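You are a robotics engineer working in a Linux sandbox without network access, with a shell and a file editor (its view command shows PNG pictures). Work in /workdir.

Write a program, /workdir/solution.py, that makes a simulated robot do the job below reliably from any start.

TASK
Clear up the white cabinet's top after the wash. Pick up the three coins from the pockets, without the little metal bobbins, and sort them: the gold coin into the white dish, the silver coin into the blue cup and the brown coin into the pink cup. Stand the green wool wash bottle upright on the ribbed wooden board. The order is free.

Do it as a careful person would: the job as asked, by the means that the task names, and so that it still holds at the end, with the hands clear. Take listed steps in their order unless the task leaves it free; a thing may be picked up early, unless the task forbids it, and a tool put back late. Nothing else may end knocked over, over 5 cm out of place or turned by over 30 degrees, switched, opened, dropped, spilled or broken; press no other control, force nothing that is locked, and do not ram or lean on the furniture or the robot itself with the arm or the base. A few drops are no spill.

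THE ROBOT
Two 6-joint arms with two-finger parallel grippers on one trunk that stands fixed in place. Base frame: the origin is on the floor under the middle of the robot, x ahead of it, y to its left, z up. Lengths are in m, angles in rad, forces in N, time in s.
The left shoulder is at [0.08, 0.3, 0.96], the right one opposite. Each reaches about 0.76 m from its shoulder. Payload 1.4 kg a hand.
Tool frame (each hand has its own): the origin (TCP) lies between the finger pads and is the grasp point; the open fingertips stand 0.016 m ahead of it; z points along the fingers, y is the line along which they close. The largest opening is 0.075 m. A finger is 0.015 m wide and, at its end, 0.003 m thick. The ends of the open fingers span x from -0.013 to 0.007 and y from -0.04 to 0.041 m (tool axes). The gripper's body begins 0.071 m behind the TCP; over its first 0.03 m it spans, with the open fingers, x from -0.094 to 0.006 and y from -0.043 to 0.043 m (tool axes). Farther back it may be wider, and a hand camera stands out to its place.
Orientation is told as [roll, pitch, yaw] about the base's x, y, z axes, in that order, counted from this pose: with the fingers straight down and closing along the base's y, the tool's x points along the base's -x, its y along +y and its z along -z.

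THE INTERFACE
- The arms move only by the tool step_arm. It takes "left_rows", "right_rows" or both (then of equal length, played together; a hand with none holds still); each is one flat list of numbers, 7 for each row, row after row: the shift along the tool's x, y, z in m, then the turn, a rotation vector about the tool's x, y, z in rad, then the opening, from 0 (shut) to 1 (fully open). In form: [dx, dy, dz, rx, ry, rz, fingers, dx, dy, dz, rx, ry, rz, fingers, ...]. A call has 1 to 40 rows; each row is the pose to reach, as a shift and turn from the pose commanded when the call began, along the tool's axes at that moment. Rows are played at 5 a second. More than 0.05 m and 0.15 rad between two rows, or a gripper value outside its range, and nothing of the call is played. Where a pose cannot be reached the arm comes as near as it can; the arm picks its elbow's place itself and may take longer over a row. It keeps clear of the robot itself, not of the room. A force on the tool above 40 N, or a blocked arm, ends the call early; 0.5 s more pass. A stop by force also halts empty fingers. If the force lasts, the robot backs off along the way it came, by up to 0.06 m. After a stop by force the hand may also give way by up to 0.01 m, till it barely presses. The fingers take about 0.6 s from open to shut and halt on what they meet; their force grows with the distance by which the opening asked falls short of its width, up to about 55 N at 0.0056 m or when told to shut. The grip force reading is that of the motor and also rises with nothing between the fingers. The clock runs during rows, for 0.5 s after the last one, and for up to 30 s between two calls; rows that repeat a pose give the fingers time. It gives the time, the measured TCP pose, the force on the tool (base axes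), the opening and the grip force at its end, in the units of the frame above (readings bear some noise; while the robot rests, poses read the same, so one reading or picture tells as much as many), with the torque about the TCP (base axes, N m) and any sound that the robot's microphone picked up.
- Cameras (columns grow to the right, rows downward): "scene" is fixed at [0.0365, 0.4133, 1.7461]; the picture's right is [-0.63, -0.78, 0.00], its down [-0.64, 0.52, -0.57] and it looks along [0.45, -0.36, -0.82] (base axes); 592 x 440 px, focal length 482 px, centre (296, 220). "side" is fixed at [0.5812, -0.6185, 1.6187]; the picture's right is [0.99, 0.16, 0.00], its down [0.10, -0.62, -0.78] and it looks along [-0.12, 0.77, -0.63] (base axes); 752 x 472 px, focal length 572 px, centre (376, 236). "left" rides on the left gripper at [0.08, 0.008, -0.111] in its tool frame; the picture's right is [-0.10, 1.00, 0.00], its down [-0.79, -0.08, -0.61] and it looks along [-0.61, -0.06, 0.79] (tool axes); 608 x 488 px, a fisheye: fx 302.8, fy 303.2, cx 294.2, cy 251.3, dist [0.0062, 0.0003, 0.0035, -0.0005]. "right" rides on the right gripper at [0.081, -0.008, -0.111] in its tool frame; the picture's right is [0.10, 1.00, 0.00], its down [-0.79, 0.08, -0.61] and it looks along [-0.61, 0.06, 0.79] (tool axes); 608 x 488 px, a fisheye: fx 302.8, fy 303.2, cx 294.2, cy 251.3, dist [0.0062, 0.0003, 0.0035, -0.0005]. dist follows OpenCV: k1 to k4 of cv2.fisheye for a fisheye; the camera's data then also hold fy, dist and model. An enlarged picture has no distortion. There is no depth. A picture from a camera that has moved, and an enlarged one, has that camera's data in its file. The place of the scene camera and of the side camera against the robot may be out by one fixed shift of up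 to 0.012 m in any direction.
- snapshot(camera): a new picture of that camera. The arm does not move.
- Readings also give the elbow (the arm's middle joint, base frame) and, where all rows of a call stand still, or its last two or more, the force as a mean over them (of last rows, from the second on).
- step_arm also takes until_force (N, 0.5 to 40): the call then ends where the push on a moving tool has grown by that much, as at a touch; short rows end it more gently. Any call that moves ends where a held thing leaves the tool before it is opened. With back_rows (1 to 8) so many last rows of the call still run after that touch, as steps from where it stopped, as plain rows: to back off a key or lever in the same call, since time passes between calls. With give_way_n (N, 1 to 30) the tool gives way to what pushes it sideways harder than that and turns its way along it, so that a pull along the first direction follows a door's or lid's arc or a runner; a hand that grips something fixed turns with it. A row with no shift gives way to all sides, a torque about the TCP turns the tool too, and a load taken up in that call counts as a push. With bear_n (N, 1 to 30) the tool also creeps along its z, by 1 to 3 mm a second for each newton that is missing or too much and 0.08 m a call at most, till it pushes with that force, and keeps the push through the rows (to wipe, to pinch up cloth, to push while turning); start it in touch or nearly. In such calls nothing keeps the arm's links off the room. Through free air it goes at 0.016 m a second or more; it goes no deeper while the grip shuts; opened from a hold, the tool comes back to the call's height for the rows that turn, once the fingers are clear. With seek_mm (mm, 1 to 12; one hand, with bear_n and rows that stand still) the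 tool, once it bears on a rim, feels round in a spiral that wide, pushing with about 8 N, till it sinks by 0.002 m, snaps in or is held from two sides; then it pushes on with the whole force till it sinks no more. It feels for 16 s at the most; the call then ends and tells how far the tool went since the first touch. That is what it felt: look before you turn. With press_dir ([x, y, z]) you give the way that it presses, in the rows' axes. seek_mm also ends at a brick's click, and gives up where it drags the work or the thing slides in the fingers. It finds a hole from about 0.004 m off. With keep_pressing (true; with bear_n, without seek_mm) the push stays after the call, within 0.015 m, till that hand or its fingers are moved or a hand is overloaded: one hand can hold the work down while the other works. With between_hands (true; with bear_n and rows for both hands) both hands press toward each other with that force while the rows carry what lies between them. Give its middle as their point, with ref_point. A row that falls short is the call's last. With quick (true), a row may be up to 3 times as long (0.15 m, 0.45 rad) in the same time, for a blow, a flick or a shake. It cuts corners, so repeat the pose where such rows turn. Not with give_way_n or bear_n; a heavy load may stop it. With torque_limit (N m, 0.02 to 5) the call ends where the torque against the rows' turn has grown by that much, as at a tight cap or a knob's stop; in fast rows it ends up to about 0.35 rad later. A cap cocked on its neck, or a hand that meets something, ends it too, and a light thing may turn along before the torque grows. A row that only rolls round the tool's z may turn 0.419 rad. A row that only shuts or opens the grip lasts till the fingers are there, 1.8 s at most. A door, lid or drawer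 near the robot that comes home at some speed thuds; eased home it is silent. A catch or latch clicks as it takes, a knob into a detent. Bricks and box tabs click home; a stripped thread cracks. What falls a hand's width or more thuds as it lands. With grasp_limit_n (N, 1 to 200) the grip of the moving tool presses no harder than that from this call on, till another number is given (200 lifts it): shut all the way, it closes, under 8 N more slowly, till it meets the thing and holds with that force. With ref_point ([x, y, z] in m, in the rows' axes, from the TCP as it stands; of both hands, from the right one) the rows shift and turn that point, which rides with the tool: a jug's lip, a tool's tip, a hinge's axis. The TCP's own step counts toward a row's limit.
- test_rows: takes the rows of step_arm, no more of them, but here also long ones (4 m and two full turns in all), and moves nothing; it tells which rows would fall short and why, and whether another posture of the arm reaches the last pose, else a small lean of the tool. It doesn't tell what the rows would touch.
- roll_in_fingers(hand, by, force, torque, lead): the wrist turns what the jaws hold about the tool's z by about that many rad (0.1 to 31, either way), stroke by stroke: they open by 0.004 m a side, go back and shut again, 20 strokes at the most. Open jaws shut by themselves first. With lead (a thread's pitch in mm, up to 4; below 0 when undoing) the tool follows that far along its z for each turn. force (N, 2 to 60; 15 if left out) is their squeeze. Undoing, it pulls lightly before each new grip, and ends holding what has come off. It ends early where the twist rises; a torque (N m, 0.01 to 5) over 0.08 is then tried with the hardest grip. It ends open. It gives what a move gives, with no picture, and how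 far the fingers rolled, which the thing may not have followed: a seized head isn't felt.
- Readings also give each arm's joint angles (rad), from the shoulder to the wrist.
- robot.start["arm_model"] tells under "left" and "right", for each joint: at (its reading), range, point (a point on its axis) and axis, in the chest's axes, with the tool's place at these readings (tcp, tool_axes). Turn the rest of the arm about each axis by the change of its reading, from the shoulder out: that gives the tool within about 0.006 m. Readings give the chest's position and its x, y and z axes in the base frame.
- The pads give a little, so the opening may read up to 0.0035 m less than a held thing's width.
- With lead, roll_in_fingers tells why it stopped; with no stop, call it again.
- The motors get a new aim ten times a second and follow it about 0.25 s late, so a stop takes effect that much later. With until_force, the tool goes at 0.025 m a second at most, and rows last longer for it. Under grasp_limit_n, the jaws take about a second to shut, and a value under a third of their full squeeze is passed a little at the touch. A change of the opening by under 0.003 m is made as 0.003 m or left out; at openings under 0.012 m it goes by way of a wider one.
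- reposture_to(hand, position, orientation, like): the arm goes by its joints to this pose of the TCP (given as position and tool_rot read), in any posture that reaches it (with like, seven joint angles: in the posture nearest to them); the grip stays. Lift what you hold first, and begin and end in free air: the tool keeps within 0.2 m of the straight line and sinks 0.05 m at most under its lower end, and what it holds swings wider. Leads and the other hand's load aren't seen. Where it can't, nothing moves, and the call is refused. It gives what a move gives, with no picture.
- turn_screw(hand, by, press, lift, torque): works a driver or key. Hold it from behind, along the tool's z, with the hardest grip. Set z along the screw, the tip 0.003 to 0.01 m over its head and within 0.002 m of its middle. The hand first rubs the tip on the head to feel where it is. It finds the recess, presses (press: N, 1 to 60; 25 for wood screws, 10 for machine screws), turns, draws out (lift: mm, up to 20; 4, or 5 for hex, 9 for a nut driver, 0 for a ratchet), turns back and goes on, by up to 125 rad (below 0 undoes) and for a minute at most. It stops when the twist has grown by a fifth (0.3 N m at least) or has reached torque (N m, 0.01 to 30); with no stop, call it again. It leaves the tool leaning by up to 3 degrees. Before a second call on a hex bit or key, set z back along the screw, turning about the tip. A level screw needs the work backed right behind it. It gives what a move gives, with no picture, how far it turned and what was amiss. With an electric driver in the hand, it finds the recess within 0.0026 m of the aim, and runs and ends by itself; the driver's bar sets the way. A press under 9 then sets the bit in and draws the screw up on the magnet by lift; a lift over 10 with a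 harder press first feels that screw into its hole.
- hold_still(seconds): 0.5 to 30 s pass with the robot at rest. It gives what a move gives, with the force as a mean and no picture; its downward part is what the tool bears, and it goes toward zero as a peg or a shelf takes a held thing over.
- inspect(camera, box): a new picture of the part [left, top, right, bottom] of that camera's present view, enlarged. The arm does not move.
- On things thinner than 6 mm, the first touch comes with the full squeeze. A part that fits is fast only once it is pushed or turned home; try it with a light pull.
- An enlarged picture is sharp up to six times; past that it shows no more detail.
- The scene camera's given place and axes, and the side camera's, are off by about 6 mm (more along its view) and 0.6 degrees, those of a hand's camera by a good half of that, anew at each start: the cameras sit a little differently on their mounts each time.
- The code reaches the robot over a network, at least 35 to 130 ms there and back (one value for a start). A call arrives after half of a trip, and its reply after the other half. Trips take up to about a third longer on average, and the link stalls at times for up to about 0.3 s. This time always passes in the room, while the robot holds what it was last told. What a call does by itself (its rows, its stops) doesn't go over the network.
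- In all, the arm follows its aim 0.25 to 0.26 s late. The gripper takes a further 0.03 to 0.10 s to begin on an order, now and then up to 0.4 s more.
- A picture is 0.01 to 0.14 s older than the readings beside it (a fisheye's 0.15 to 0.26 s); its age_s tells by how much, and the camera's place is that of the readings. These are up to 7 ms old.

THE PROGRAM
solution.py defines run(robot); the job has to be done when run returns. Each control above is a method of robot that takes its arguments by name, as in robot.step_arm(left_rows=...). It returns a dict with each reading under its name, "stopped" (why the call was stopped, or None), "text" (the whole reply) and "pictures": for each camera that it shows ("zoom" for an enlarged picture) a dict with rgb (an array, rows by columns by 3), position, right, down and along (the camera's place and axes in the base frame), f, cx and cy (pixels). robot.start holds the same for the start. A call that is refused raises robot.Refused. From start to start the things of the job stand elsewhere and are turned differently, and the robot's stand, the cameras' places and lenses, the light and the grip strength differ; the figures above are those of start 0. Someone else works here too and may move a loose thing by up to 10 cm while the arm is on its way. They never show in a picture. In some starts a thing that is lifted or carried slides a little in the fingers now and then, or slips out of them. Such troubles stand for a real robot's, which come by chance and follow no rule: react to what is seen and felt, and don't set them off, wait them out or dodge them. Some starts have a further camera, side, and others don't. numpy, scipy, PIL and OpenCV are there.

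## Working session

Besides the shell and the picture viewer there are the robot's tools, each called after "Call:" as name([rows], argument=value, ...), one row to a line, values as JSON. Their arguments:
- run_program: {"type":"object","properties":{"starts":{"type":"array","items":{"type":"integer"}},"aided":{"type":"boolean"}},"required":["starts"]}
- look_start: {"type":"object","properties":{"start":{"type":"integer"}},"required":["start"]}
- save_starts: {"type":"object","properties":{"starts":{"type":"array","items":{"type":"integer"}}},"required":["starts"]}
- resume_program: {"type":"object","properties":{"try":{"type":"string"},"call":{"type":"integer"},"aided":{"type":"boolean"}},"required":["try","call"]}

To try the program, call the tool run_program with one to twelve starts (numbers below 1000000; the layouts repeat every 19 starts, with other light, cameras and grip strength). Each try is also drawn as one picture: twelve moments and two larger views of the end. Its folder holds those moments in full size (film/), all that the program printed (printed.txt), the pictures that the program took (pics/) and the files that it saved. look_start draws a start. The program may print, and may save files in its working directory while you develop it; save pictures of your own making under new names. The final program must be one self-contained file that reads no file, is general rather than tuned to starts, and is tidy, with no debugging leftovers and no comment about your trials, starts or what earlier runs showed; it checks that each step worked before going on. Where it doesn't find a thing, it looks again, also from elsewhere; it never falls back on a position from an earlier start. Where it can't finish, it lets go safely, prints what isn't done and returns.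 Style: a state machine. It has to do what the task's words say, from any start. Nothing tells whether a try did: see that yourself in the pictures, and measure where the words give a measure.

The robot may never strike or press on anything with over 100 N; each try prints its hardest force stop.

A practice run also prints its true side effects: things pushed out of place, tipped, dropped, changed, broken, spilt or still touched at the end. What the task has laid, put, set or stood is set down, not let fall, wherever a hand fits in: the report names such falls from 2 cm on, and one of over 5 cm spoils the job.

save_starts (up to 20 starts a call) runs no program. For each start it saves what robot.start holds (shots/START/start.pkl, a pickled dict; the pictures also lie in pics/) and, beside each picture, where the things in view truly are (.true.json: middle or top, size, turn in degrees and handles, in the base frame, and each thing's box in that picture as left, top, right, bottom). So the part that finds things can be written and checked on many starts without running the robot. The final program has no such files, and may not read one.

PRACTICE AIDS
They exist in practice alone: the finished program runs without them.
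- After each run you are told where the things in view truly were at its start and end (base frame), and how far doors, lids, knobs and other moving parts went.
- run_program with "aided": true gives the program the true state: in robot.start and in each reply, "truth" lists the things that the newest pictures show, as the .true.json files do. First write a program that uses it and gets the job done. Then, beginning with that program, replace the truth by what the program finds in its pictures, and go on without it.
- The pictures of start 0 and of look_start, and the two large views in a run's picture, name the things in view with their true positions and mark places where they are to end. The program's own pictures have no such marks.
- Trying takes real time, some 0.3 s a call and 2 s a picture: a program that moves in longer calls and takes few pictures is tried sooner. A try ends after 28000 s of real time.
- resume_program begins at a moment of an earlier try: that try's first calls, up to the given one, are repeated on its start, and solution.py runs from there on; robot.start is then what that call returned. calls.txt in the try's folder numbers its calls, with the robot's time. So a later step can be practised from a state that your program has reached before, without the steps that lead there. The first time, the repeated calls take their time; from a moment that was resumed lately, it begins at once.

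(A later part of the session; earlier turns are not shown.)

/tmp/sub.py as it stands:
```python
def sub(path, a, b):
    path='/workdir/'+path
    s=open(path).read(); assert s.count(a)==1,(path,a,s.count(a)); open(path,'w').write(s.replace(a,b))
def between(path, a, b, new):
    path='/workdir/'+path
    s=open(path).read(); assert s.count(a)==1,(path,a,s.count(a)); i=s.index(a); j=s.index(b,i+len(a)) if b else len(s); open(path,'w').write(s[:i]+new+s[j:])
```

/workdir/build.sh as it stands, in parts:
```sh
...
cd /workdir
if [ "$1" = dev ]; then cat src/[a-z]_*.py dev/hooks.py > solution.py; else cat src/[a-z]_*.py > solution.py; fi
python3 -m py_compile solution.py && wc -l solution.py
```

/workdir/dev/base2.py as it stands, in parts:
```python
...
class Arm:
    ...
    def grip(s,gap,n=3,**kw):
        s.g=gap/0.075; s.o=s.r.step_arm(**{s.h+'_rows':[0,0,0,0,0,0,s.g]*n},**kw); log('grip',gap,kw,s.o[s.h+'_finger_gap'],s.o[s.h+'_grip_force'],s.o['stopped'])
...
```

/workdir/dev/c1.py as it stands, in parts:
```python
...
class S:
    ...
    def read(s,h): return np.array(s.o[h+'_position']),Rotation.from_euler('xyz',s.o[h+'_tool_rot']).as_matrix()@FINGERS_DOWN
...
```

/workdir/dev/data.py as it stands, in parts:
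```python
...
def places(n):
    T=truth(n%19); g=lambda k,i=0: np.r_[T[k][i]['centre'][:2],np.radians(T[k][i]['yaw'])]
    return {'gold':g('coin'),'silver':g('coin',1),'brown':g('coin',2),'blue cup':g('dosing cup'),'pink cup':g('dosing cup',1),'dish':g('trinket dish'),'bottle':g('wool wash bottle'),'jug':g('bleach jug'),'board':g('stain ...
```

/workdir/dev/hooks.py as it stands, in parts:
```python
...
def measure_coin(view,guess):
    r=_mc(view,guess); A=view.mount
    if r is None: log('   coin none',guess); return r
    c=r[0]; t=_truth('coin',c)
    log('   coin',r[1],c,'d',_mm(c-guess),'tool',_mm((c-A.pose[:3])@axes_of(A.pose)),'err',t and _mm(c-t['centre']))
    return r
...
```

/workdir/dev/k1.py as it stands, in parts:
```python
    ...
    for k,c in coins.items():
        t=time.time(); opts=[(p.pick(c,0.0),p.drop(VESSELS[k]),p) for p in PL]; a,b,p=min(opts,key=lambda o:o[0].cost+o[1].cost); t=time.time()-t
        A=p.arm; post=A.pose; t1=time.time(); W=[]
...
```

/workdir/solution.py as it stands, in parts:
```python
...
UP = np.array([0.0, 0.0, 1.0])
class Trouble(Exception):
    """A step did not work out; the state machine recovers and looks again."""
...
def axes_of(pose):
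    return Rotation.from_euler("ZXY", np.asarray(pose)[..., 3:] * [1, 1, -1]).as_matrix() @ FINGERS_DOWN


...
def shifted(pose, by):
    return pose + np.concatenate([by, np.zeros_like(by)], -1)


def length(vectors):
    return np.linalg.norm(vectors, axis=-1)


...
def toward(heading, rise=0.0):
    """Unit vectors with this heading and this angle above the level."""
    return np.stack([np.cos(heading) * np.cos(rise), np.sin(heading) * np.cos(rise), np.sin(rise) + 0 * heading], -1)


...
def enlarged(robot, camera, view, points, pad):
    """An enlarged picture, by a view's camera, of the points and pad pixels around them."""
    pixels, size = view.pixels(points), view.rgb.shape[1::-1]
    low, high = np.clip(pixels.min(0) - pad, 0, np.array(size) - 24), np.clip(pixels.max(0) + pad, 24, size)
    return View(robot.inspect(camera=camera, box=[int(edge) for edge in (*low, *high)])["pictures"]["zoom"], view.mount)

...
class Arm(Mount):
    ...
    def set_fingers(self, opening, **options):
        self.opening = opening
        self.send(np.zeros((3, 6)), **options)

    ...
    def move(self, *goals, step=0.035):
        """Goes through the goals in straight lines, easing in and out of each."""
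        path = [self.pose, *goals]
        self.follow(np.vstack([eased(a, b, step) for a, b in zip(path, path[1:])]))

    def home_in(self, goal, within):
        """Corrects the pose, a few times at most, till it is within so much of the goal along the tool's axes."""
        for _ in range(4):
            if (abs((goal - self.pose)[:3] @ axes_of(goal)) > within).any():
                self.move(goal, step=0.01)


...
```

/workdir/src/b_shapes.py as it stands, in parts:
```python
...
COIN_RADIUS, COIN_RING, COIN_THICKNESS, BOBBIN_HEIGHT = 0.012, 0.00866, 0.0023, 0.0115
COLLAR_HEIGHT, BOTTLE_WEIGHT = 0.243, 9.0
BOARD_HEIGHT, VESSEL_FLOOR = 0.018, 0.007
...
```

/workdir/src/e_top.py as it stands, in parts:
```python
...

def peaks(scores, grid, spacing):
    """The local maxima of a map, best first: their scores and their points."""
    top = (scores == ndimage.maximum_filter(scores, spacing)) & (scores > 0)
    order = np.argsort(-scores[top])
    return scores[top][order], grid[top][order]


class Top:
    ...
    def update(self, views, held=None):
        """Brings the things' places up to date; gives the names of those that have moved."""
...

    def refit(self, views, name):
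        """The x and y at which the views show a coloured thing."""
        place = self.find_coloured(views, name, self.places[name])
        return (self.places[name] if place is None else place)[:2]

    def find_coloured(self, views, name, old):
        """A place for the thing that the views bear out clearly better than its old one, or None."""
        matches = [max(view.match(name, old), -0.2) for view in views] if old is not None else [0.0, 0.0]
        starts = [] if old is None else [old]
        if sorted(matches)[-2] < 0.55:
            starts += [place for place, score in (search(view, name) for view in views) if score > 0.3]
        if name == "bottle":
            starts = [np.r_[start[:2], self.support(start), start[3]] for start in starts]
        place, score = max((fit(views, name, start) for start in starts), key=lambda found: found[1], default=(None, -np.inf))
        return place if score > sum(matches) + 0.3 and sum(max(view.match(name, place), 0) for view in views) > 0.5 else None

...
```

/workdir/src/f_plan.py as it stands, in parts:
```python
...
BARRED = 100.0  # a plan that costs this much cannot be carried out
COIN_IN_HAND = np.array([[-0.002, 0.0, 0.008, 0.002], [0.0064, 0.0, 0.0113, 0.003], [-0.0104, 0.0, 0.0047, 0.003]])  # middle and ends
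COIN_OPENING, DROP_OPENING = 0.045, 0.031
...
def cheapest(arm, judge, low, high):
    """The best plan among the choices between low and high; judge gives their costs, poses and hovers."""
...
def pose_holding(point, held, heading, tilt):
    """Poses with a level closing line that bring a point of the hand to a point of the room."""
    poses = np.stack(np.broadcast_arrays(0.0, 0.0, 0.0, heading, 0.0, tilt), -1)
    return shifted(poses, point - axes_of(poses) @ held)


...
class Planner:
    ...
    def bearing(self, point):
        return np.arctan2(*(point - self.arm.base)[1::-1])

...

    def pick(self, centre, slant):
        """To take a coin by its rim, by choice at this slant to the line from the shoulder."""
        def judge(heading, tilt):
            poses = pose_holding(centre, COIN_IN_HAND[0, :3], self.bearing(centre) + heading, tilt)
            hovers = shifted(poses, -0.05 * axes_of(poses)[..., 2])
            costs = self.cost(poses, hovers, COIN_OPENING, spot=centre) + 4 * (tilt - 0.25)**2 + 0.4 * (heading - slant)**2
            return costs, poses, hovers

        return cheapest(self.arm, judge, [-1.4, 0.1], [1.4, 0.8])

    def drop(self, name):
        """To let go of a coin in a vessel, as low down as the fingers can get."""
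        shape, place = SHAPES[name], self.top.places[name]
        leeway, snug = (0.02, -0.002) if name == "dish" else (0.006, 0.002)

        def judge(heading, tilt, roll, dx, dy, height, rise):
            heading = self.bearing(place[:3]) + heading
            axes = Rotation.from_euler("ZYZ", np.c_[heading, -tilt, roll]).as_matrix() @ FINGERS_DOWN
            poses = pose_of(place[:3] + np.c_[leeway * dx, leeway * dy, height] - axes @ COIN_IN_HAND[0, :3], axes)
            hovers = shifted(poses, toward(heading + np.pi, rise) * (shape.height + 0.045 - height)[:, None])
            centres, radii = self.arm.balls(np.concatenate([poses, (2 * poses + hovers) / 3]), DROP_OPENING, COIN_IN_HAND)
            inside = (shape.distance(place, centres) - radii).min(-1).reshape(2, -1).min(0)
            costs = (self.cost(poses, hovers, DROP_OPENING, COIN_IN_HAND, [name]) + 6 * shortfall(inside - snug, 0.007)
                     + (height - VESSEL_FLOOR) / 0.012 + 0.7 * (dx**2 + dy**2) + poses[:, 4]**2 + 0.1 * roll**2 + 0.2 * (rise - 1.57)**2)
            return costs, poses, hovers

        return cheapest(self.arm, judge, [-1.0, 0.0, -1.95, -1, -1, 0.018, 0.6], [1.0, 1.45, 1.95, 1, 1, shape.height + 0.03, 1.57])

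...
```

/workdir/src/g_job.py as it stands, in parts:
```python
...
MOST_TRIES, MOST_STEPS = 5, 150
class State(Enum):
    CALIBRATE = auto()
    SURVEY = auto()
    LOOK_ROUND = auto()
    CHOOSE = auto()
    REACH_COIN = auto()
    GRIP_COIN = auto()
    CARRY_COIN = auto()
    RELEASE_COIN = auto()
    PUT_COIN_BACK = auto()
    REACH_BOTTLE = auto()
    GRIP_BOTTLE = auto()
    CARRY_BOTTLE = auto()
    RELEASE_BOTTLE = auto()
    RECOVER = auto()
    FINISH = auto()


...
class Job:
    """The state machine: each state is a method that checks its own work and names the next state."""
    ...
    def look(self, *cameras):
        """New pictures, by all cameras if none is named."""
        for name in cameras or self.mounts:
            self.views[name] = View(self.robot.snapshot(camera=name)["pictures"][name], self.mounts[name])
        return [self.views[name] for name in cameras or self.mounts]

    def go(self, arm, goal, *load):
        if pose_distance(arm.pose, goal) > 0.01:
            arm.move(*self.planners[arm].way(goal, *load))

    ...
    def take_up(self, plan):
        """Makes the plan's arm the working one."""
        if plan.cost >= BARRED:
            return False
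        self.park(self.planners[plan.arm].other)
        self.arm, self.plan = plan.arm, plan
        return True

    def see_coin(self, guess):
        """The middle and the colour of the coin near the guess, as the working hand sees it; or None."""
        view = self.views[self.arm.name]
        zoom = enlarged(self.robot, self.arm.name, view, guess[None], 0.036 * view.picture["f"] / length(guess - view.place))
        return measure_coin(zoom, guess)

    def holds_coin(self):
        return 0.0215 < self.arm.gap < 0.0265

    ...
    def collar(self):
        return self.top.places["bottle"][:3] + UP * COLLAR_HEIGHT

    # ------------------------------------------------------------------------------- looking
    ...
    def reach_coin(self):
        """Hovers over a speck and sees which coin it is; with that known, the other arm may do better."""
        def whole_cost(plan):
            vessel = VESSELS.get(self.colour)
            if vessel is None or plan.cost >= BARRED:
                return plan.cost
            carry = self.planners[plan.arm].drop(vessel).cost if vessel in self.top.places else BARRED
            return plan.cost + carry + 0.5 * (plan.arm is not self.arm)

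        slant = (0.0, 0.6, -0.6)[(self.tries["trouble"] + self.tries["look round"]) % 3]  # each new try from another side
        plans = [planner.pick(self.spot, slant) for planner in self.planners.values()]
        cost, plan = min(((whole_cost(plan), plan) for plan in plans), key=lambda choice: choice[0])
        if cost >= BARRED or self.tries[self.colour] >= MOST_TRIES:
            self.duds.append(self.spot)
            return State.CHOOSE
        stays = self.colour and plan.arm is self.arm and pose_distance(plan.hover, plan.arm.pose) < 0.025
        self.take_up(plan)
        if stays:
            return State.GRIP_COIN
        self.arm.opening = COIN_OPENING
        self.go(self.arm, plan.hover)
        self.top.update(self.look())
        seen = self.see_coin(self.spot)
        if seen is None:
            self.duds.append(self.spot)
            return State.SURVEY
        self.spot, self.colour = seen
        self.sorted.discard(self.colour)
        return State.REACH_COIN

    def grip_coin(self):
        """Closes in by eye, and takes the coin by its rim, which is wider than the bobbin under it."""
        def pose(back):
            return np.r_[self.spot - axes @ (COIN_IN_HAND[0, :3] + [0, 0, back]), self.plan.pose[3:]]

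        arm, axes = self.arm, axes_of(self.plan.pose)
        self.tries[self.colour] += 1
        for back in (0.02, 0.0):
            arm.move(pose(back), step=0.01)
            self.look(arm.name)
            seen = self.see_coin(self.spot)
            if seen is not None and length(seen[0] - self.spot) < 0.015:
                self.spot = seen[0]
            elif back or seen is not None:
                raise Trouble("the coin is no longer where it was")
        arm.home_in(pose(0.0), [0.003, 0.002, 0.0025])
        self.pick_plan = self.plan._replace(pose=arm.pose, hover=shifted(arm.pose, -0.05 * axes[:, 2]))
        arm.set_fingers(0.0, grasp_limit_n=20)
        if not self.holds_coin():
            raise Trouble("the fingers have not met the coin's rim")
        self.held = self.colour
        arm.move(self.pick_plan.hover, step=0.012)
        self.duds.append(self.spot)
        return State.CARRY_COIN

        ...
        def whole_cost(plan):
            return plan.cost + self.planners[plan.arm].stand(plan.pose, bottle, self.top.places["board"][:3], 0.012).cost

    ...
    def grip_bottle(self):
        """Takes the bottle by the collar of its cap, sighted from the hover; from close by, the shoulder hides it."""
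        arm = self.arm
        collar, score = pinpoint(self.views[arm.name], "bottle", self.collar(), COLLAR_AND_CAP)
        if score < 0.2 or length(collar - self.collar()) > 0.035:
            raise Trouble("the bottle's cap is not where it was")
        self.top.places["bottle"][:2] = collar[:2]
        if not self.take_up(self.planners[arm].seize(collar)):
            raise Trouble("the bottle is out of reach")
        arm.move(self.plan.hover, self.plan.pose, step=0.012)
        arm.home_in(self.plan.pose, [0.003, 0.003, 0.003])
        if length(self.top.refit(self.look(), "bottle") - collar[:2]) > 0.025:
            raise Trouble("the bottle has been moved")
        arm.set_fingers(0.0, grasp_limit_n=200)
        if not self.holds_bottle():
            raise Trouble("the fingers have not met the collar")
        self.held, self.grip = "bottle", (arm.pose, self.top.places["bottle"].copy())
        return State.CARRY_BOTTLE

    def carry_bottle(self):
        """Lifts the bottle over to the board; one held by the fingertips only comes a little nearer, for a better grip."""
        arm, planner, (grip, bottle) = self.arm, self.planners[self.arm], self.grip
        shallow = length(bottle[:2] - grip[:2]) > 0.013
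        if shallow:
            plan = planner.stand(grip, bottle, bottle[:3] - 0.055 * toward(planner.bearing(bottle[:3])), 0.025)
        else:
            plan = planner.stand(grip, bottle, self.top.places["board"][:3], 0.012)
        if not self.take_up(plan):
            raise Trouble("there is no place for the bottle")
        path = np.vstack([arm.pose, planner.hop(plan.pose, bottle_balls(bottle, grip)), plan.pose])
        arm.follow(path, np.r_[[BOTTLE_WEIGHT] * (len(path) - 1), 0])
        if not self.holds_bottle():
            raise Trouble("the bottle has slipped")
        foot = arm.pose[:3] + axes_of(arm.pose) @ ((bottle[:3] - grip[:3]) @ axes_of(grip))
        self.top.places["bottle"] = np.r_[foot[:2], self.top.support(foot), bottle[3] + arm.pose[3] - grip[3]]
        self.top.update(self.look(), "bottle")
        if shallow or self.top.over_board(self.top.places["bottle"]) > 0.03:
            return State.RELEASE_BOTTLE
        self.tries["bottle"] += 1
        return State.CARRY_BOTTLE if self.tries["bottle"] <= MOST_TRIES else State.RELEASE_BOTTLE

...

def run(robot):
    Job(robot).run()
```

View /tmp/o.png

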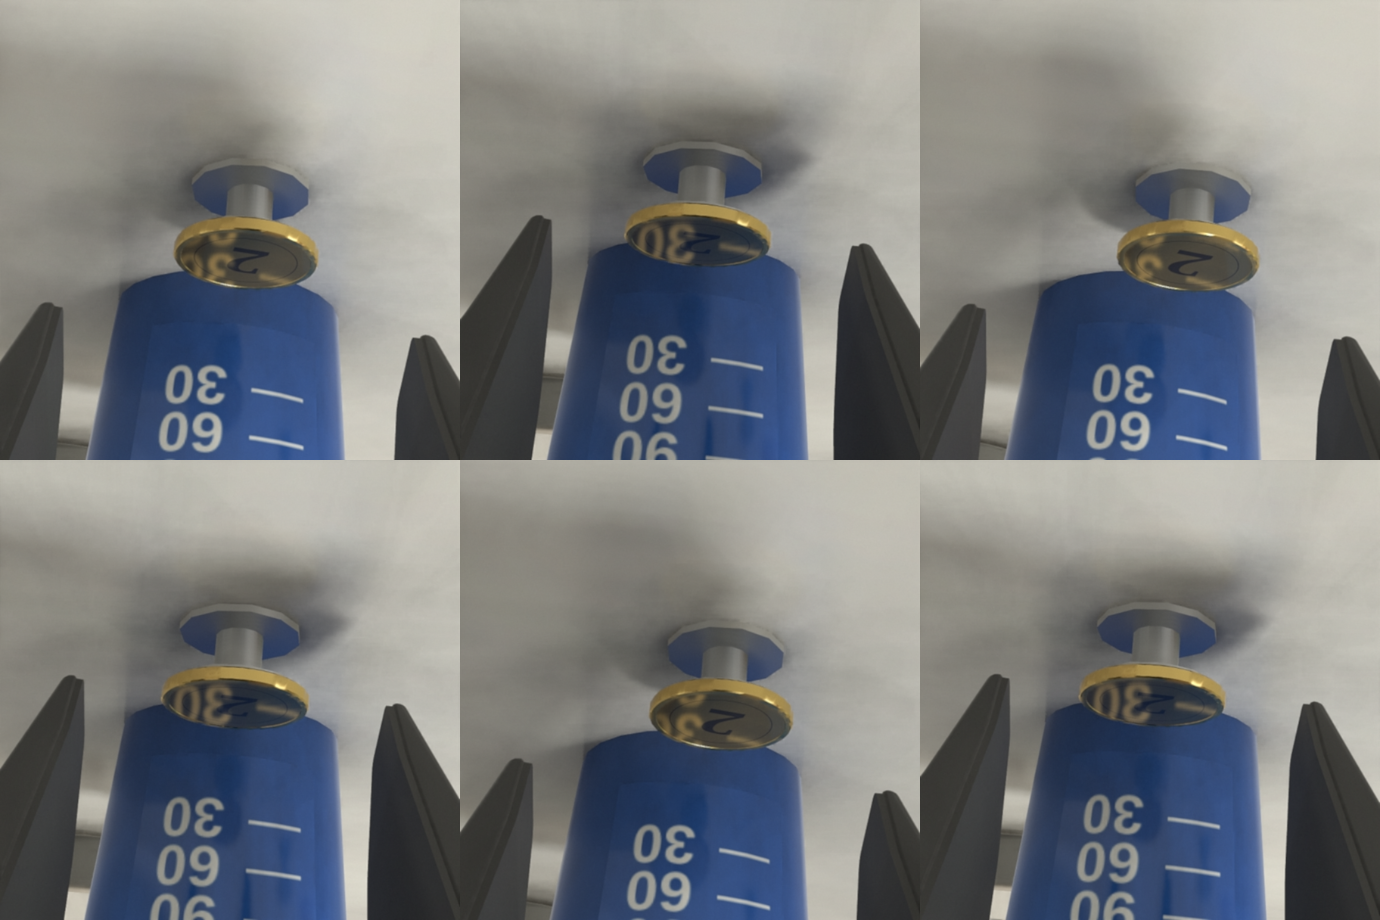

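```bash
cd /workdir && python3 - <<'EOF'
exec(open('/tmp/sub.py').read())
between('src/f_plan.py','    def pick(self, centre, slant):','    def drop(self','''    def peer(self, centre, slant):
        """To see a coin from higher up and at a slant to the line from the shoulder."""
        def judge(heading, tilt):
            poses = pose_holding(centre, 0.085 * UP, self.bearing(centre) + heading, tilt)
            return self.cost(poses, poses, COIN_OPENING) + 4 * (tilt - 0.1)**2 + 4 * (heading - slant)**2, poses, poses

        return cheapest(self.arm, judge, [-1.2, 0.0], [1.2, 0.8])

    def pick(self, centre):
        """To take a coin by its rim."""
        def judge(heading, tilt):
            poses = pose_holding(centre, COIN_IN_HAND[0, :3], self.bearing(centre) + heading, tilt)
            hovers = shifted(poses, -0.05 * axes_of(poses)[..., 2])
            return self.cost(poses, hovers, COIN_OPENING, spot=centre) + 4 * (tilt - 0.25)**2 + 0.2 * heading**2, poses, hovers

        return cheapest(self.arm, judge, [-1.4, 0.1], [1.4, 0.8])

''')
between('src/g_job.py','        slant = (0.0,','    def grip_coin','''        plans = [planner.pick(self.spot) for planner in self.planners.values()]
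        cost, plan = min(((whole_cost(plan), plan) for plan in plans), key=lambda choice: choice[0])
        if cost >= BARRED or self.tries[self.colour] >= MOST_TRIES:
            self.duds.append(self.spot)
            return State.CHOOSE
        measured = self.colour is not None and plan.arm is self.arm
        self.take_up(plan)
        self.arm.opening = COIN_OPENING
        self.go(self.arm, plan.hover)
        return State.GRIP_COIN if measured else State.READ_COIN

    def read_coin(self):
        """Sees which coin lies at the speck, and just where; from elsewhere too, as what it mirrors may hide its ring."""
        self.top.update(self.look())
        seen = self.see_coin()
        for slant in (0.7, -0.7):
            if seen is None and (peer := self.planners[self.arm].peer(self.spot, slant)).cost < BARRED:
                self.go(self.arm, peer.hover)
                self.look(self.arm.name)
                seen = self.see_coin()
        if seen is None:
            self.duds.append(self.spot)
            return State.SURVEY
        self.spot, self.colour = seen
        self.sorted.discard(self.colour)
        return State.REACH_COIN

''')
sub('src/g_job.py','''        """Hovers over a speck and sees which coin it is; with that known, the other arm may do better."""''','''        """Hovers over a speck; once it is known which coin that is, with the arm that suits its vessel too."""''')
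sub('src/g_job.py','''    GRIP_COIN = auto()
''','''    READ_COIN = auto()
    GRIP_COIN = auto()
''')
between('src/g_job.py','    def see_coin(self, guess):','    def holds_coin','''    def see_coin(self):
        """The middle and the colour of the coin near the spot, as the working hand sees it; or None."""
        view = self.views[self.arm.name]
        pad = 0.036 * view.picture["f"] / length(self.spot - view.place)
        return measure_coin(enlarged(self.robot, self.arm.name, view, self.spot[None], pad), self.spot)

''')
between('src/g_job.py','            seen = self.see_coin(self.spot)\n            if seen is not None and length','        arm.home_in(pose','''            centre, colour = self.see_coin() or (self.spot, None)
            if colour == self.colour:
                if length(centre - self.spot) > 0.015:
                    raise Trouble("the coin has been moved")
                self.spot = centre
''')
sub('src/g_job.py','''        return self.top.places["bottle"][:3] + UP * COLLAR_HEIGHT
''','''        return collar_of(self.top.places["bottle"])
''')
sub('src/g_job.py','''        self.top.places["bottle"][:2] = collar[:2]
''','''        self.top.places["bottle"][:2] += (collar - self.collar())[:2]
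''')
sub('src/g_job.py','''length(self.top.refit(self.look(), "bottle") - collar[:2]) > 0.025''','''self.top.drift(self.look(), "bottle") > 0.025''')
sub('src/g_job.py','''shallow = length(bottle[:2] - grip[:2]) > 0.013''','''shallow = length((collar_of(bottle) - grip[:3])[:2]) > 0.013''')
between('src/e_top.py','    def refit(self','    def find_coloured','''    def drift(self, views, name):
        """How far from its known place the views show a coloured thing."""
        place = self.find_coloured(views, name, self.places[name])
        return 0.0 if place is None else length((place - self.places[name])[:2])

''')
sub('src/e_top.py','''def peaks(scores''','''def collar_of(bottle):
    return bottle[:3] + UP * COLLAR_HEIGHT + toward(bottle[3]) * COLLAR_SHIFT


def peaks(scores''')
sub('src/b_shapes.py','COLLAR_HEIGHT, BOTTLE_WEIGHT = 0.243, 9.0','COLLAR_HEIGHT, COLLAR_SHIFT, BOTTLE_WEIGHT = 0.243, 0.005, 9.0')
s=open('dev/hooks.py').read()
s=s.replace("def run(robot):\n","""FORCE=globals().get('FORCE',None)
_cc=Job.carry_coin
def _carry_coin(self):
    if FORCE and self.colour in FORCE and not self.tries['forced'+self.colour]:
        self.tries['forced'+self.colour]=1; a=self.arm
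        a.move(shifted(a.pose,np.array(FORCE[self.colour]))); a.set_fingers(0.04); a.set_fingers(0.0)
    return _cc(self)
Job.carry_coin=_carry_coin
def run(robot):
""")
open('dev/hooks.py','w').write(s)
EOF
sed -i 's/\.pick(c,0.0)/.pick(c)/' dev/k1.py
./build.sh dev; echo "FORCE={'silver':(-0.04,0.0,0),'gold':(-0.03,-0.03,0),'brown':(-0.035,0.0,0)}" >> solution.py
```

```text
1466 solution.py
```

Call:
run_program(starts=[69,65], aided=true)

```text
start 69: the program ran to its end; ended at 795 s after 582 calls; force stops 0; side effects: none; picture: runs/029_start69/film.png
truly, at the start (base frame, m): coin middle [0.532, -0.15, 0.883], turned -90.0 degrees; trinket dish middle [0.761, -0.171, 0.882], turned -135.0 degrees; coin middle [0.512, -0.07, 0.883], turned -90.0 degrees; dosing cup middle [0.592, -0.142, 0.901], turned -85.0 degrees; coin middle [0.512, 0.01, 0.883], turned -90.0 degrees; dosing cup middle [0.576, 0.048, 0.901], turned 81.0 degrees; wool wash bottle middle [0.718, 0.151, 0.993], turned -19.0 degrees; stain board middle [0.476, 0.204, 0.879], turned -93.0 degrees; steel bobbin middle [0.532, -0.15, 0.876], turned -90.0 degrees; steel bobbin middle [0.512, -0.07, 0.876], turned -90.0 degrees; bobbin middle [0.512, 0.01, 0.876], turned -90.0 degrees; bleach jug middle [0.62, 0.419, 1.053], turned -90.0 degrees; washer cancel button middle [0.33, 0.664, 0.75], slid to -0.0 (shut 0.0, open 0.004); butane regulator middle [0.587, 0.345, 0.609], turned to 0.0 degrees (shut 90.0, open 0.0); washer start button middle [0.33, 0.712, 0.75], slid to -0.0 (shut 0.0, open 0.004)
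truly, at the end (base frame, m): coin middle [0.467, -0.179, 0.871], turned -96.0 degrees; trinket dish middle [0.761, -0.171, 0.882], turned -135.0 degrees; dosing cup middle [0.592, -0.142, 0.901], turned -85.0 degrees; coin middle [0.479, 0.009, 0.871], turned -92.0 degrees; dosing cup middle [0.576, 0.048, 0.901], turned 81.0 degrees; wool wash bottle middle [0.474, 0.218, 1.011], turned 0.0 degrees; stain board middle [0.476, 0.204, 0.879], turned -93.0 degrees; wool wash bottle cap middle [0.479, 0.218, 1.146], turned 0.0 degrees; steel bobbin middle [0.532, -0.15, 0.876], turned -90.0 degrees; steel bobbin middle [0.512, -0.07, 0.876], turned -90.0 degrees; bleach jug cap middle [0.62, 0.42, 1.227], turned -90.0 degrees; bleach jug middle [0.62, 0.419, 1.053], turned -90.0 degrees; bobbin middle [0.512, 0.009, 0.876], turned -89.0 degrees
truly, parts that move: washer cancel button slides from 0 (shut) to 4 (open) mm: -0 at the start, -0 to -0 on the way, -0 at the end; butane regulator turns from 90 (shut) to 0 (open) degrees: 0 at the start, 0 to 0 on the way, 0 at the end; washer start button slides from 0 (shut) to 4 (open) mm: -0 at the start, -0 to -0 on the way, -0 at the end; washer wall switch turns from -7 (shut) to 7 (open) degrees: 7 at the start, 7 to 7 on the way, 7 at the end
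CARRY_COIN: the coin has slipped
GRIP_COIN: the fingers have not met the coin's rim
GRIP_COIN: the right arm stopped: stopped in row 1 (right hand): the held thing left the tool; the commanded pose is now the measured one
GRIP_COIN: the right arm stopped: stopped in row 3 (right hand): the held thing left the tool; the commanded pose is now the measured one
GRIP_COIN: the right arm stopped: stopped in row 3 (right hand): the held thing left the tool; the commanded pose is now the measured one
CARRY_COIN: the coin has slipped
GRIP_COIN: the fingers have not met the coin's rim
GRIP_COIN: the fingers have not met the coin's rim
GRIP_COIN: the right arm stopped: stopped in row 1 (right hand): the held thing left the tool; the commanded pose is now the measured one
GRIP_COIN: the fingers have not met the coin's rim
CARRY_COIN: the coin has slipped
GRIP_COIN: the fingers have not met the coin's rim
GRIP_COIN: the fingers have not met the coin's rim
Not done: the brown coin is not in the pink cup.
Not done: the gold coin is not in the dish.

start 65: the program ran to its end; ended at 822 s after 577 calls; force stops 0; side effects: none; picture: runs/029_start65/film.png
truly, at the start (base frame, m): coin middle [0.46, -0.079, 0.883], turned -90.0 degrees; trinket dish middle [0.65, -0.216, 0.882], turned -21.0 degrees; coin middle [0.44, 0.001, 0.883], turned -90.0 degrees; dosing cup middle [0.604, -0.045, 0.901], turned -56.0 degrees; coin middle [0.44, 0.081, 0.883], turned -90.0 degrees; dosing cup middle [0.602, 0.207, 0.901], turned 129.0 degrees; wool wash bottle middle [0.716, 0.106, 0.993], turned -115.0 degrees; stain board middle [0.437, 0.289, 0.879], turned -5.0 degrees; bobbin middle [0.44, 0.081, 0.876], turned -90.0 degrees; steel bobbin middle [0.46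, -0.079, 0.876], turned -90.0 degrees; steel bobbin middle [0.44, 0.001, 0.876], turned -90.0 degrees; washer cancel button middle [0.33, 0.614, 0.75], slid to -0.0 (shut 0.0, open 0.004); bleach jug middle [0.62, 0.369, 1.053], turned -90.0 degrees; washer start button middle [0.33, 0.662, 0.75], slid to -0.0 (shut 0.0, open 0.004); butane regulator middle [0.587, 0.295, 0.609], turned to 0.0 degrees (shut 90.0, open 0.0); limescale remover bottle middle [0.533, -0.147, 0.555], turned -91.0 degrees
truly, at the end (base frame, m): coin middle [0.646, -0.219, 0.879], turned -116.0 degrees; trinket dish middle [0.65, -0.216, 0.882], turned -21.0 degrees; dosing cup middle [0.605, -0.046, 0.901], turned -56.0 degrees; coin middle [0.385, 0.083, 0.871], turned -91.0 degrees; dosing cup middle [0.602, 0.207, 0.901], turned 129.0 degrees; wool wash bottle middle [0.447, 0.296, 1.011], turned -136.0 degrees; stain board middle [0.437, 0.289, 0.879], turned -5.0 degrees; wool wash bottle cap middle [0.443, 0.293, 1.146], turned -136.0 degrees; bobbin middle [0.44, 0.081, 0.876], turned -90.0 degrees; steel bobbin middle [0.46, -0.079, 0.876], turned -90.0 degrees; bleach jug cap middle [0.62, 0.37, 1.227], turned -90.0 degrees; steel bobbin middle [0.44, 0.001, 0.876], turned -90.0 degrees; bleach jug middle [0.62, 0.369, 1.053], turned -90.0 degrees
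truly, parts that move: washer cancel button slides from 0 (shut) to 4 (open) mm: -0 at the start, -0 to -0 on the way, -0 at the end; washer start button slides from 0 (shut) to 4 (open) mm: -0 at the start, -0 to -0 on the way, -0 at the end; butane regulator turns from 90 (shut) to 0 (open) degrees: 0 at the start, 0 to 0 on the way, 0 at the end; hot tap turns from 0 (shut) to 120 (open) degrees: 0 at the start, 0 to 0 on the way, 0 at the end; washer wall switch turns from -7 (shut) to 7 (open) degrees: 7 at the start, 7 to 7 on the way, 7 at the end
CARRY_COIN: the coin has slipped
CARRY_COIN: the coin has slipped
GRIP_COIN: the left arm stopped: stopped in row 3 (left hand): the held thing left the tool; the commanded pose is now the measured one
GRIP_COIN: the left arm stopped: stopped in row 3 (left hand): the held thing left the tool; the commanded pose is now the measured one
GRIP_COIN: the fingers have not met the coin's rim
GRIP_COIN: the fingers have not met the coin's rim
CARRY_COIN: the coin has slipped
GRIP_COIN: the fingers have not met the coin's rim
GRIP_COIN: the fingers have not met the coin's rim
Not done: the brown coin is not in the pink cup.
```

```bash
cd /workdir && python3 dev/sum.py 029; grep "specks\|coin\|fingers 0.0[04]0" runs/029_start65/log.txt | cut -c1-190 | head -50
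```

```text
029_start65 h[0 -1 1] -> [0 -1 1] 0 
   [CARRY_COIN call 31 !! Trouble('the coin has slipped')] h[1 -1 8] -> [1 -1 7] 4 r:gold 0.886>0.879 | h[-3 0 -2] -> [-3 0 -2] 0 
   [CARRY_COIN call 97 !! Trouble('the coin has slipped')] h[1 1 7] -> [1 0 7] 4 
   [GRIP_COIN call 116 STOP call 128 stopped in row 3 (left hand): the held thing left the tool; the commanded pose is now the measur] 
   [GRIP_COIN call 116 !! Trouble('the left arm stopped: stopped in row 3 (left hand): the held thing left the tool; the commanded po] h[1 1 7] -> [0 1 7] 4 
   [GRIP_COIN call 147 STOP call 158 stopped in row 3 (left hand): the held thing left the tool; the commanded pose is now the measur] 
   [GRIP_COIN call 147 !! Trouble('the left arm stopped: stopped in row 3 (left hand): the held thing left the tool; the commanded po] h[-1 1 8] -> [-1 1 8] 4 
   [GRIP_COIN call 177 !! Trouble("the fingers have not met the coin's rim")] h[-1 2 8] -> [-1 1 8] 4 
   [GRIP_COIN call 207 !! Trouble("the fingers have not met the coin's rim")] h[-2 0 -1] -> [-2 0 -1] 0 
   [CARRY_COIN call 253 !! Trouble('the coin has slipped')] h[-1 1 8] -> [-1 1 8] 4 
   [GRIP_COIN call 272 !! Trouble("the fingers have not met the coin's rim")] h[0 1 8] -> [0 1 7] 4 
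   [GRIP_COIN call 302 !! Trouble("the fingers have not met the coin's rim")] h[1 2 7] -> [1 2 7] 4 l:silver 0.935>0.875 | B 0.0  tilt 1.649 h[-3 0 0] -> [-3 0 0] 0 gap 0.0478 hop 8 lift 47 LOOK LOOK LOOK END 577 821.8
    Not done: the brown coin is not in the pink cup.
029_start69 h[-2 1 0] -> [-2 1 0] 0 
   [CARRY_COIN call 32 !! Trouble('the coin has slipped')] h[0 1 9] -> [0 0 9] 4 
   [GRIP_COIN call 51 !! Trouble("the fingers have not met the coin's rim")] h[-1 0 9] -> [-1 0 9] 4 
   [GRIP_COIN call 81 STOP call 92 stopped in row 1 (right hand): the held thing left the tool; the commanded pose is now the measur] 
   [GRIP_COIN call 81 !! Trouble('the right arm stopped: stopped in row 1 (right hand): the held thing left the tool; the commanded ] h[0 0 9] -> [0 -1 9] 4 
   [GRIP_COIN call 111 STOP call 122 stopped in row 3 (right hand): the held thing left the tool; the commanded pose is now the measu] 
   [GRIP_COIN call 111 !! Trouble('the right arm stopped: stopped in row 3 (right hand): the held thing left the tool; the commanded ] h[0 -1 9] -> [-1 0 8] 4 
   [GRIP_COIN call 141 STOP call 152 stopped in row 3 (right hand): the held thing left the tool; the commanded pose is now the measu] 
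   [GRIP_COIN call 141 !! Trouble('the right arm stopped: stopped in row 3 (right hand): the held thing left the tool; the commanded ] h[-2 0 -1] -> [-2 0 -1] 0 
   [CARRY_COIN call 188 !! Trouble('the coin has slipped')] h[-1 -1 10] -> [-1 -1 9] 4 
   [GRIP_COIN call 207 !! Trouble("the fingers have not met the coin's rim")] h[-2 -1 10] -> [-2 -1 10] 4 
   [GRIP_COIN call 237 !! Trouble("the fingers have not met the coin's rim")] h[0 -1 10] -> [0 -1 10] 4 
   [GRIP_COIN call 267 STOP call 278 stopped in row 1 (right hand): the held thing left the tool; the commanded pose is now the measu] 
   [GRIP_COIN call 267 !! Trouble('the right arm stopped: stopped in row 1 (right hand): the held thing left the tool; the commanded ] h[-1 -1 11] -> [-1 0 11] 4 
   [GRIP_COIN call 297 !! Trouble("the fingers have not met the coin's rim")] h[4 -2 -2] -> [8 -1 6] 4 
   [CARRY_COIN call 348 !! Trouble('the coin has slipped')] h[0 -1 11] -> [1 0 10] 4 
   [GRIP_COIN call 367 !! Trouble("the fingers have not met the coin's rim")] h[0 1 11] -> [-1 2 11] 4 
   [GRIP_COIN call 397 !! Trouble("the fingers have not met the coin's rim")] h[1 3 10] -> [3 2 9] 4 l:silver 0.937>0.875 | B 0.0  tilt 1.65 h[-3 2 0] -> [-2 0 0] 1 gap 0.0478 hop 7 lift 50 
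   [SURVEY call 476 moved {'bottle': ([0.48, 0.215], '[ 6 -3]')}] LOOK END 582 794.7
    Not done: the brown coin is not in the pink cup.
    Not done: the gold coin is not in the dish.
   specks 0.79(0.460,-0.080) 0.75(0.436,0.084) 0.66(0.440,-0.004) 0.35(0.498,0.494) 0.34(0.538,0.494) 0.31(0.466,0.494) stands False
   coin gold [ 0.459 -0.078  0.883] d [-1  2  0] tool [-2  3 58] err [-1  1  0]
   coin gold [ 0.459 -0.077  0.883] d [0 0 0] tool [-2  0 29] err [-1  2  0]
   coin gold [ 0.46  -0.078  0.883] d [ 1 -1  0] tool [-2 -1  9] err [0 1 0]
   fingers 0.000: gap 0.0450 -> 0.0234 at [ 0.455 -0.079  0.889  0.5   -0.     0.325] ([0.46, -0.079, 0.883], 0) -> ([0.46, -0.079, 0.883], 0)
   fingers 0.040: gap 0.0234 -> 0.0403 at [ 0.41  -0.119  0.933  0.503 -0.005  0.317] ([0.413, -0.115, 0.926], 1) -> ([0.413, -0.124, 0.871], 0)
   fingers 0.000: gap 0.0403 -> 0.0000 at [ 0.41  -0.119  0.933  0.502 -0.007  0.319] ([0.413, -0.124, 0.871], 0) -> ([0.413, -0.124, 0.871], 0)
   !! Trouble('the coin has slipped')
   specks 0.82(0.410,-0.124) 0.76(0.436,0.084) 0.73(0.458,-0.082) 0.67(0.440,-0.004) 0.30(0.462,0.492) 0.28(0.500,0.492) stands False
   coin gold [ 0.413 -0.123  0.872] d [  3   1 -12] tool [-2  1 70] err [0 1 1]
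   coin gold [ 0.413 -0.124  0.871] d [ 1 -2 -1] tool [-2 -2 29] err [0 0 0]
   coin gold [ 0.414 -0.124  0.871] d [0 0 0] tool [-1 -1 16] err [1 0 0]
   fingers 0.000: gap 0.0450 -> 0.0232 at [ 0.416 -0.122  0.885  0.526  0.007  0.287] ([0.413, -0.124, 0.871], 0) -> ([0.418, -0.119, 0.871], 1)
   fingers 0.000: gap 0.0232 -> 0.0232 at [ 0.639 -0.219  0.897  0.137 -0.002  0.707] ([0.645, -0.218, 0.887], 25) -> ([0.645, -0.218, 0.886], 25)
   specks 0.78(0.438,0.076) 0.74(0.456,-0.080) 0.65(0.438,0.000) 0.31(0.500,0.492) 0.30(0.462,0.492) 0.26(0.542,0.494) stands False
   coin brown [0.439 0.081 0.885] d [1 5 1] tool [-5  4 56] err [-1  0  2]
   coin brown [0.441 0.083 0.884] d [ 2  2 -1] tool [-2  4 29] err [1 2 1]
   coin brown [0.441 0.084 0.885] d [0 1 0] tool [-5  0  6] err [1 3 2]
   fingers 0.000: gap 0.0450 -> 0.0235 at [ 0.437  0.086  0.888 -0.52  -0.003  0.338] ([0.44, 0.081, 0.883], 0) -> ([0.441, 0.08, 0.883], 0)
   fingers 0.040: gap 0.0235 -> 0.0395 at [ 0.384  0.096  0.933 -0.525 -0.007  0.319] ([0.389, 0.092, 0.927], 1) -> ([0.381, 0.094, 0.871], 0)
   fingers 0.000: gap 0.0395 -> 0.0000 at [ 0.384  0.096  0.933 -0.523 -0.007  0.318] ([0.381, 0.094, 0.871], 0) -> ([0.381, 0.094, 0.871], 0)
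   !! Trouble('the coin has slipped')
   specks 0.77(0.436,0.082) 0.74(0.458,-0.080) 0.70(0.378,0.092) 0.68(0.438,-0.004) 0.30(0.460,0.492) 0.29(0.498,0.492) stands False
   coin brown [0.379 0.094 0.874] d [  1   2 -10] tool [ 0  2 67] err [-2  0  3]
   coin brown [0.381 0.096 0.873] d [ 2  2 -1] tool [-3  3 28] err [0 2 2]
   coin brown [0.381 0.096 0.873] d [0 0 0] tool [-1  1 15] err [0 2 2]
   fingers 0.000: gap 0.0450 -> 0.0227 at [ 0.377  0.096  0.887 -0.412 -0.016  0.278] ([0.381, 0.094, 0.871], 0) -> ([0.38, 0.091, 0.871], 1)
   specks 0.76(0.438,0.080) 0.73(0.458,-0.082) 0.71(0.378,0.088) 0.68(0.438,-0.004) 0.29(0.498,0.494) 0.29(0.462,0.492) stands False
   coin brown [0.379 0.092 0.874] d [  1   4 -10] tool [ 2  5 67] err [-2  0  3]
   coin brown [0.381 0.094 0.873] d [ 2  2 -1] tool [-3  3 29] err [0 2 2]
   coin brown [0.381 0.094 0.873] d [0 0 0] tool [-1  1 15] err [0 2 2]
   specks 0.79(0.438,0.080) 0.74(0.456,-0.080) 0.71(0.378,0.086) 0.69(0.440,-0.004) 0.29(0.458,0.492) 0.29(0.504,0.492) stands False
   coin brown [0.38  0.09  0.873] d [  2   4 -10] tool [ 1  4 67] err [-1  0  2]
   coin brown [0.381 0.092 0.873] d [2 2 0] tool [-2  2 30] err [0 2 2]
   coin brown [0.382 0.092 0.872] d [0 0 0] tool [-3  1 16] err [1 2 1]
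   fingers 0.000: gap 0.0450 -> 0.0000 at [ 0.376  0.093  0.889 -0.41  -0.014  0.275] ([0.381, 0.09, 0.871], 0) -> ([0.381, 0.087, 0.871], 1)
   !! Trouble("the fingers have not met the coin's rim")
   specks 0.77(0.436,0.080) 0.74(0.456,-0.082) 0.70(0.378,0.084) 0.67(0.438,-0.004) 0.28(0.498,0.494) 0.28(0.542,0.494) stands False
   coin brown [0.38  0.087 0.873] d [  2   3 -10] tool [-1  2 68] err [-2  0  2]
   coin brown [0.382 0.089 0.873] d [2 3 0] tool [-2  3 29] err [0 2 2]
   coin brown [0.382 0.089 0.873] d [0 0 0] tool [-3  2 16] err [0 2 2]
   fingers 0.000: gap 0.0450 -> 0.0000 at [ 0.375  0.089  0.889 -0.278 -0.012  0.28 ] ([0.382, 0.087, 0.871], 0) -> ([0.385, 0.083, 0.871], 2)
   !! Trouble("the fingers have not met the coin's rim")
   specks 0.77(0.436,0.080) 0.76(0.384,0.082) 0.74(0.458,-0.082) 0.67(0.440,-0.004) 0.30(0.460,0.492) 0.29(0.504,0.492) stands False
   coin brown [0.384 0.082 0.874] d [  0   0 -10] tool [ 0  0 67] err [-1 -1  3]
   coin silver [0.439 0.001 0.886] d [-1  5  2] tool [ 0  4 54] err [-1  0  3]
   coin silver [0.441 0.004 0.885] d [ 2  2 -1] tool [-3  4 29] err [1 3 2]
   coin silver [0.442 0.004 0.885] d [0 0 0] tool [-4  0  7] err [2 3 2]
   fingers 0.000: gap 0.0450 -> 0.0235 at [ 0.438  0.007  0.889 -0.666 -0.003  0.384] ([0.44, 0.001, 0.883], 0) -> ([0.441, 0.002, 0.883], 0)
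   fingers 0.040: gap 0.0235 -> 0.0395 at [ 0.381  0.021  0.934 -0.669  0.003  0.369] ([0.385, 0.016, 0.927], 1) -> ([0.382, 0.024, 0.871], 0)
```

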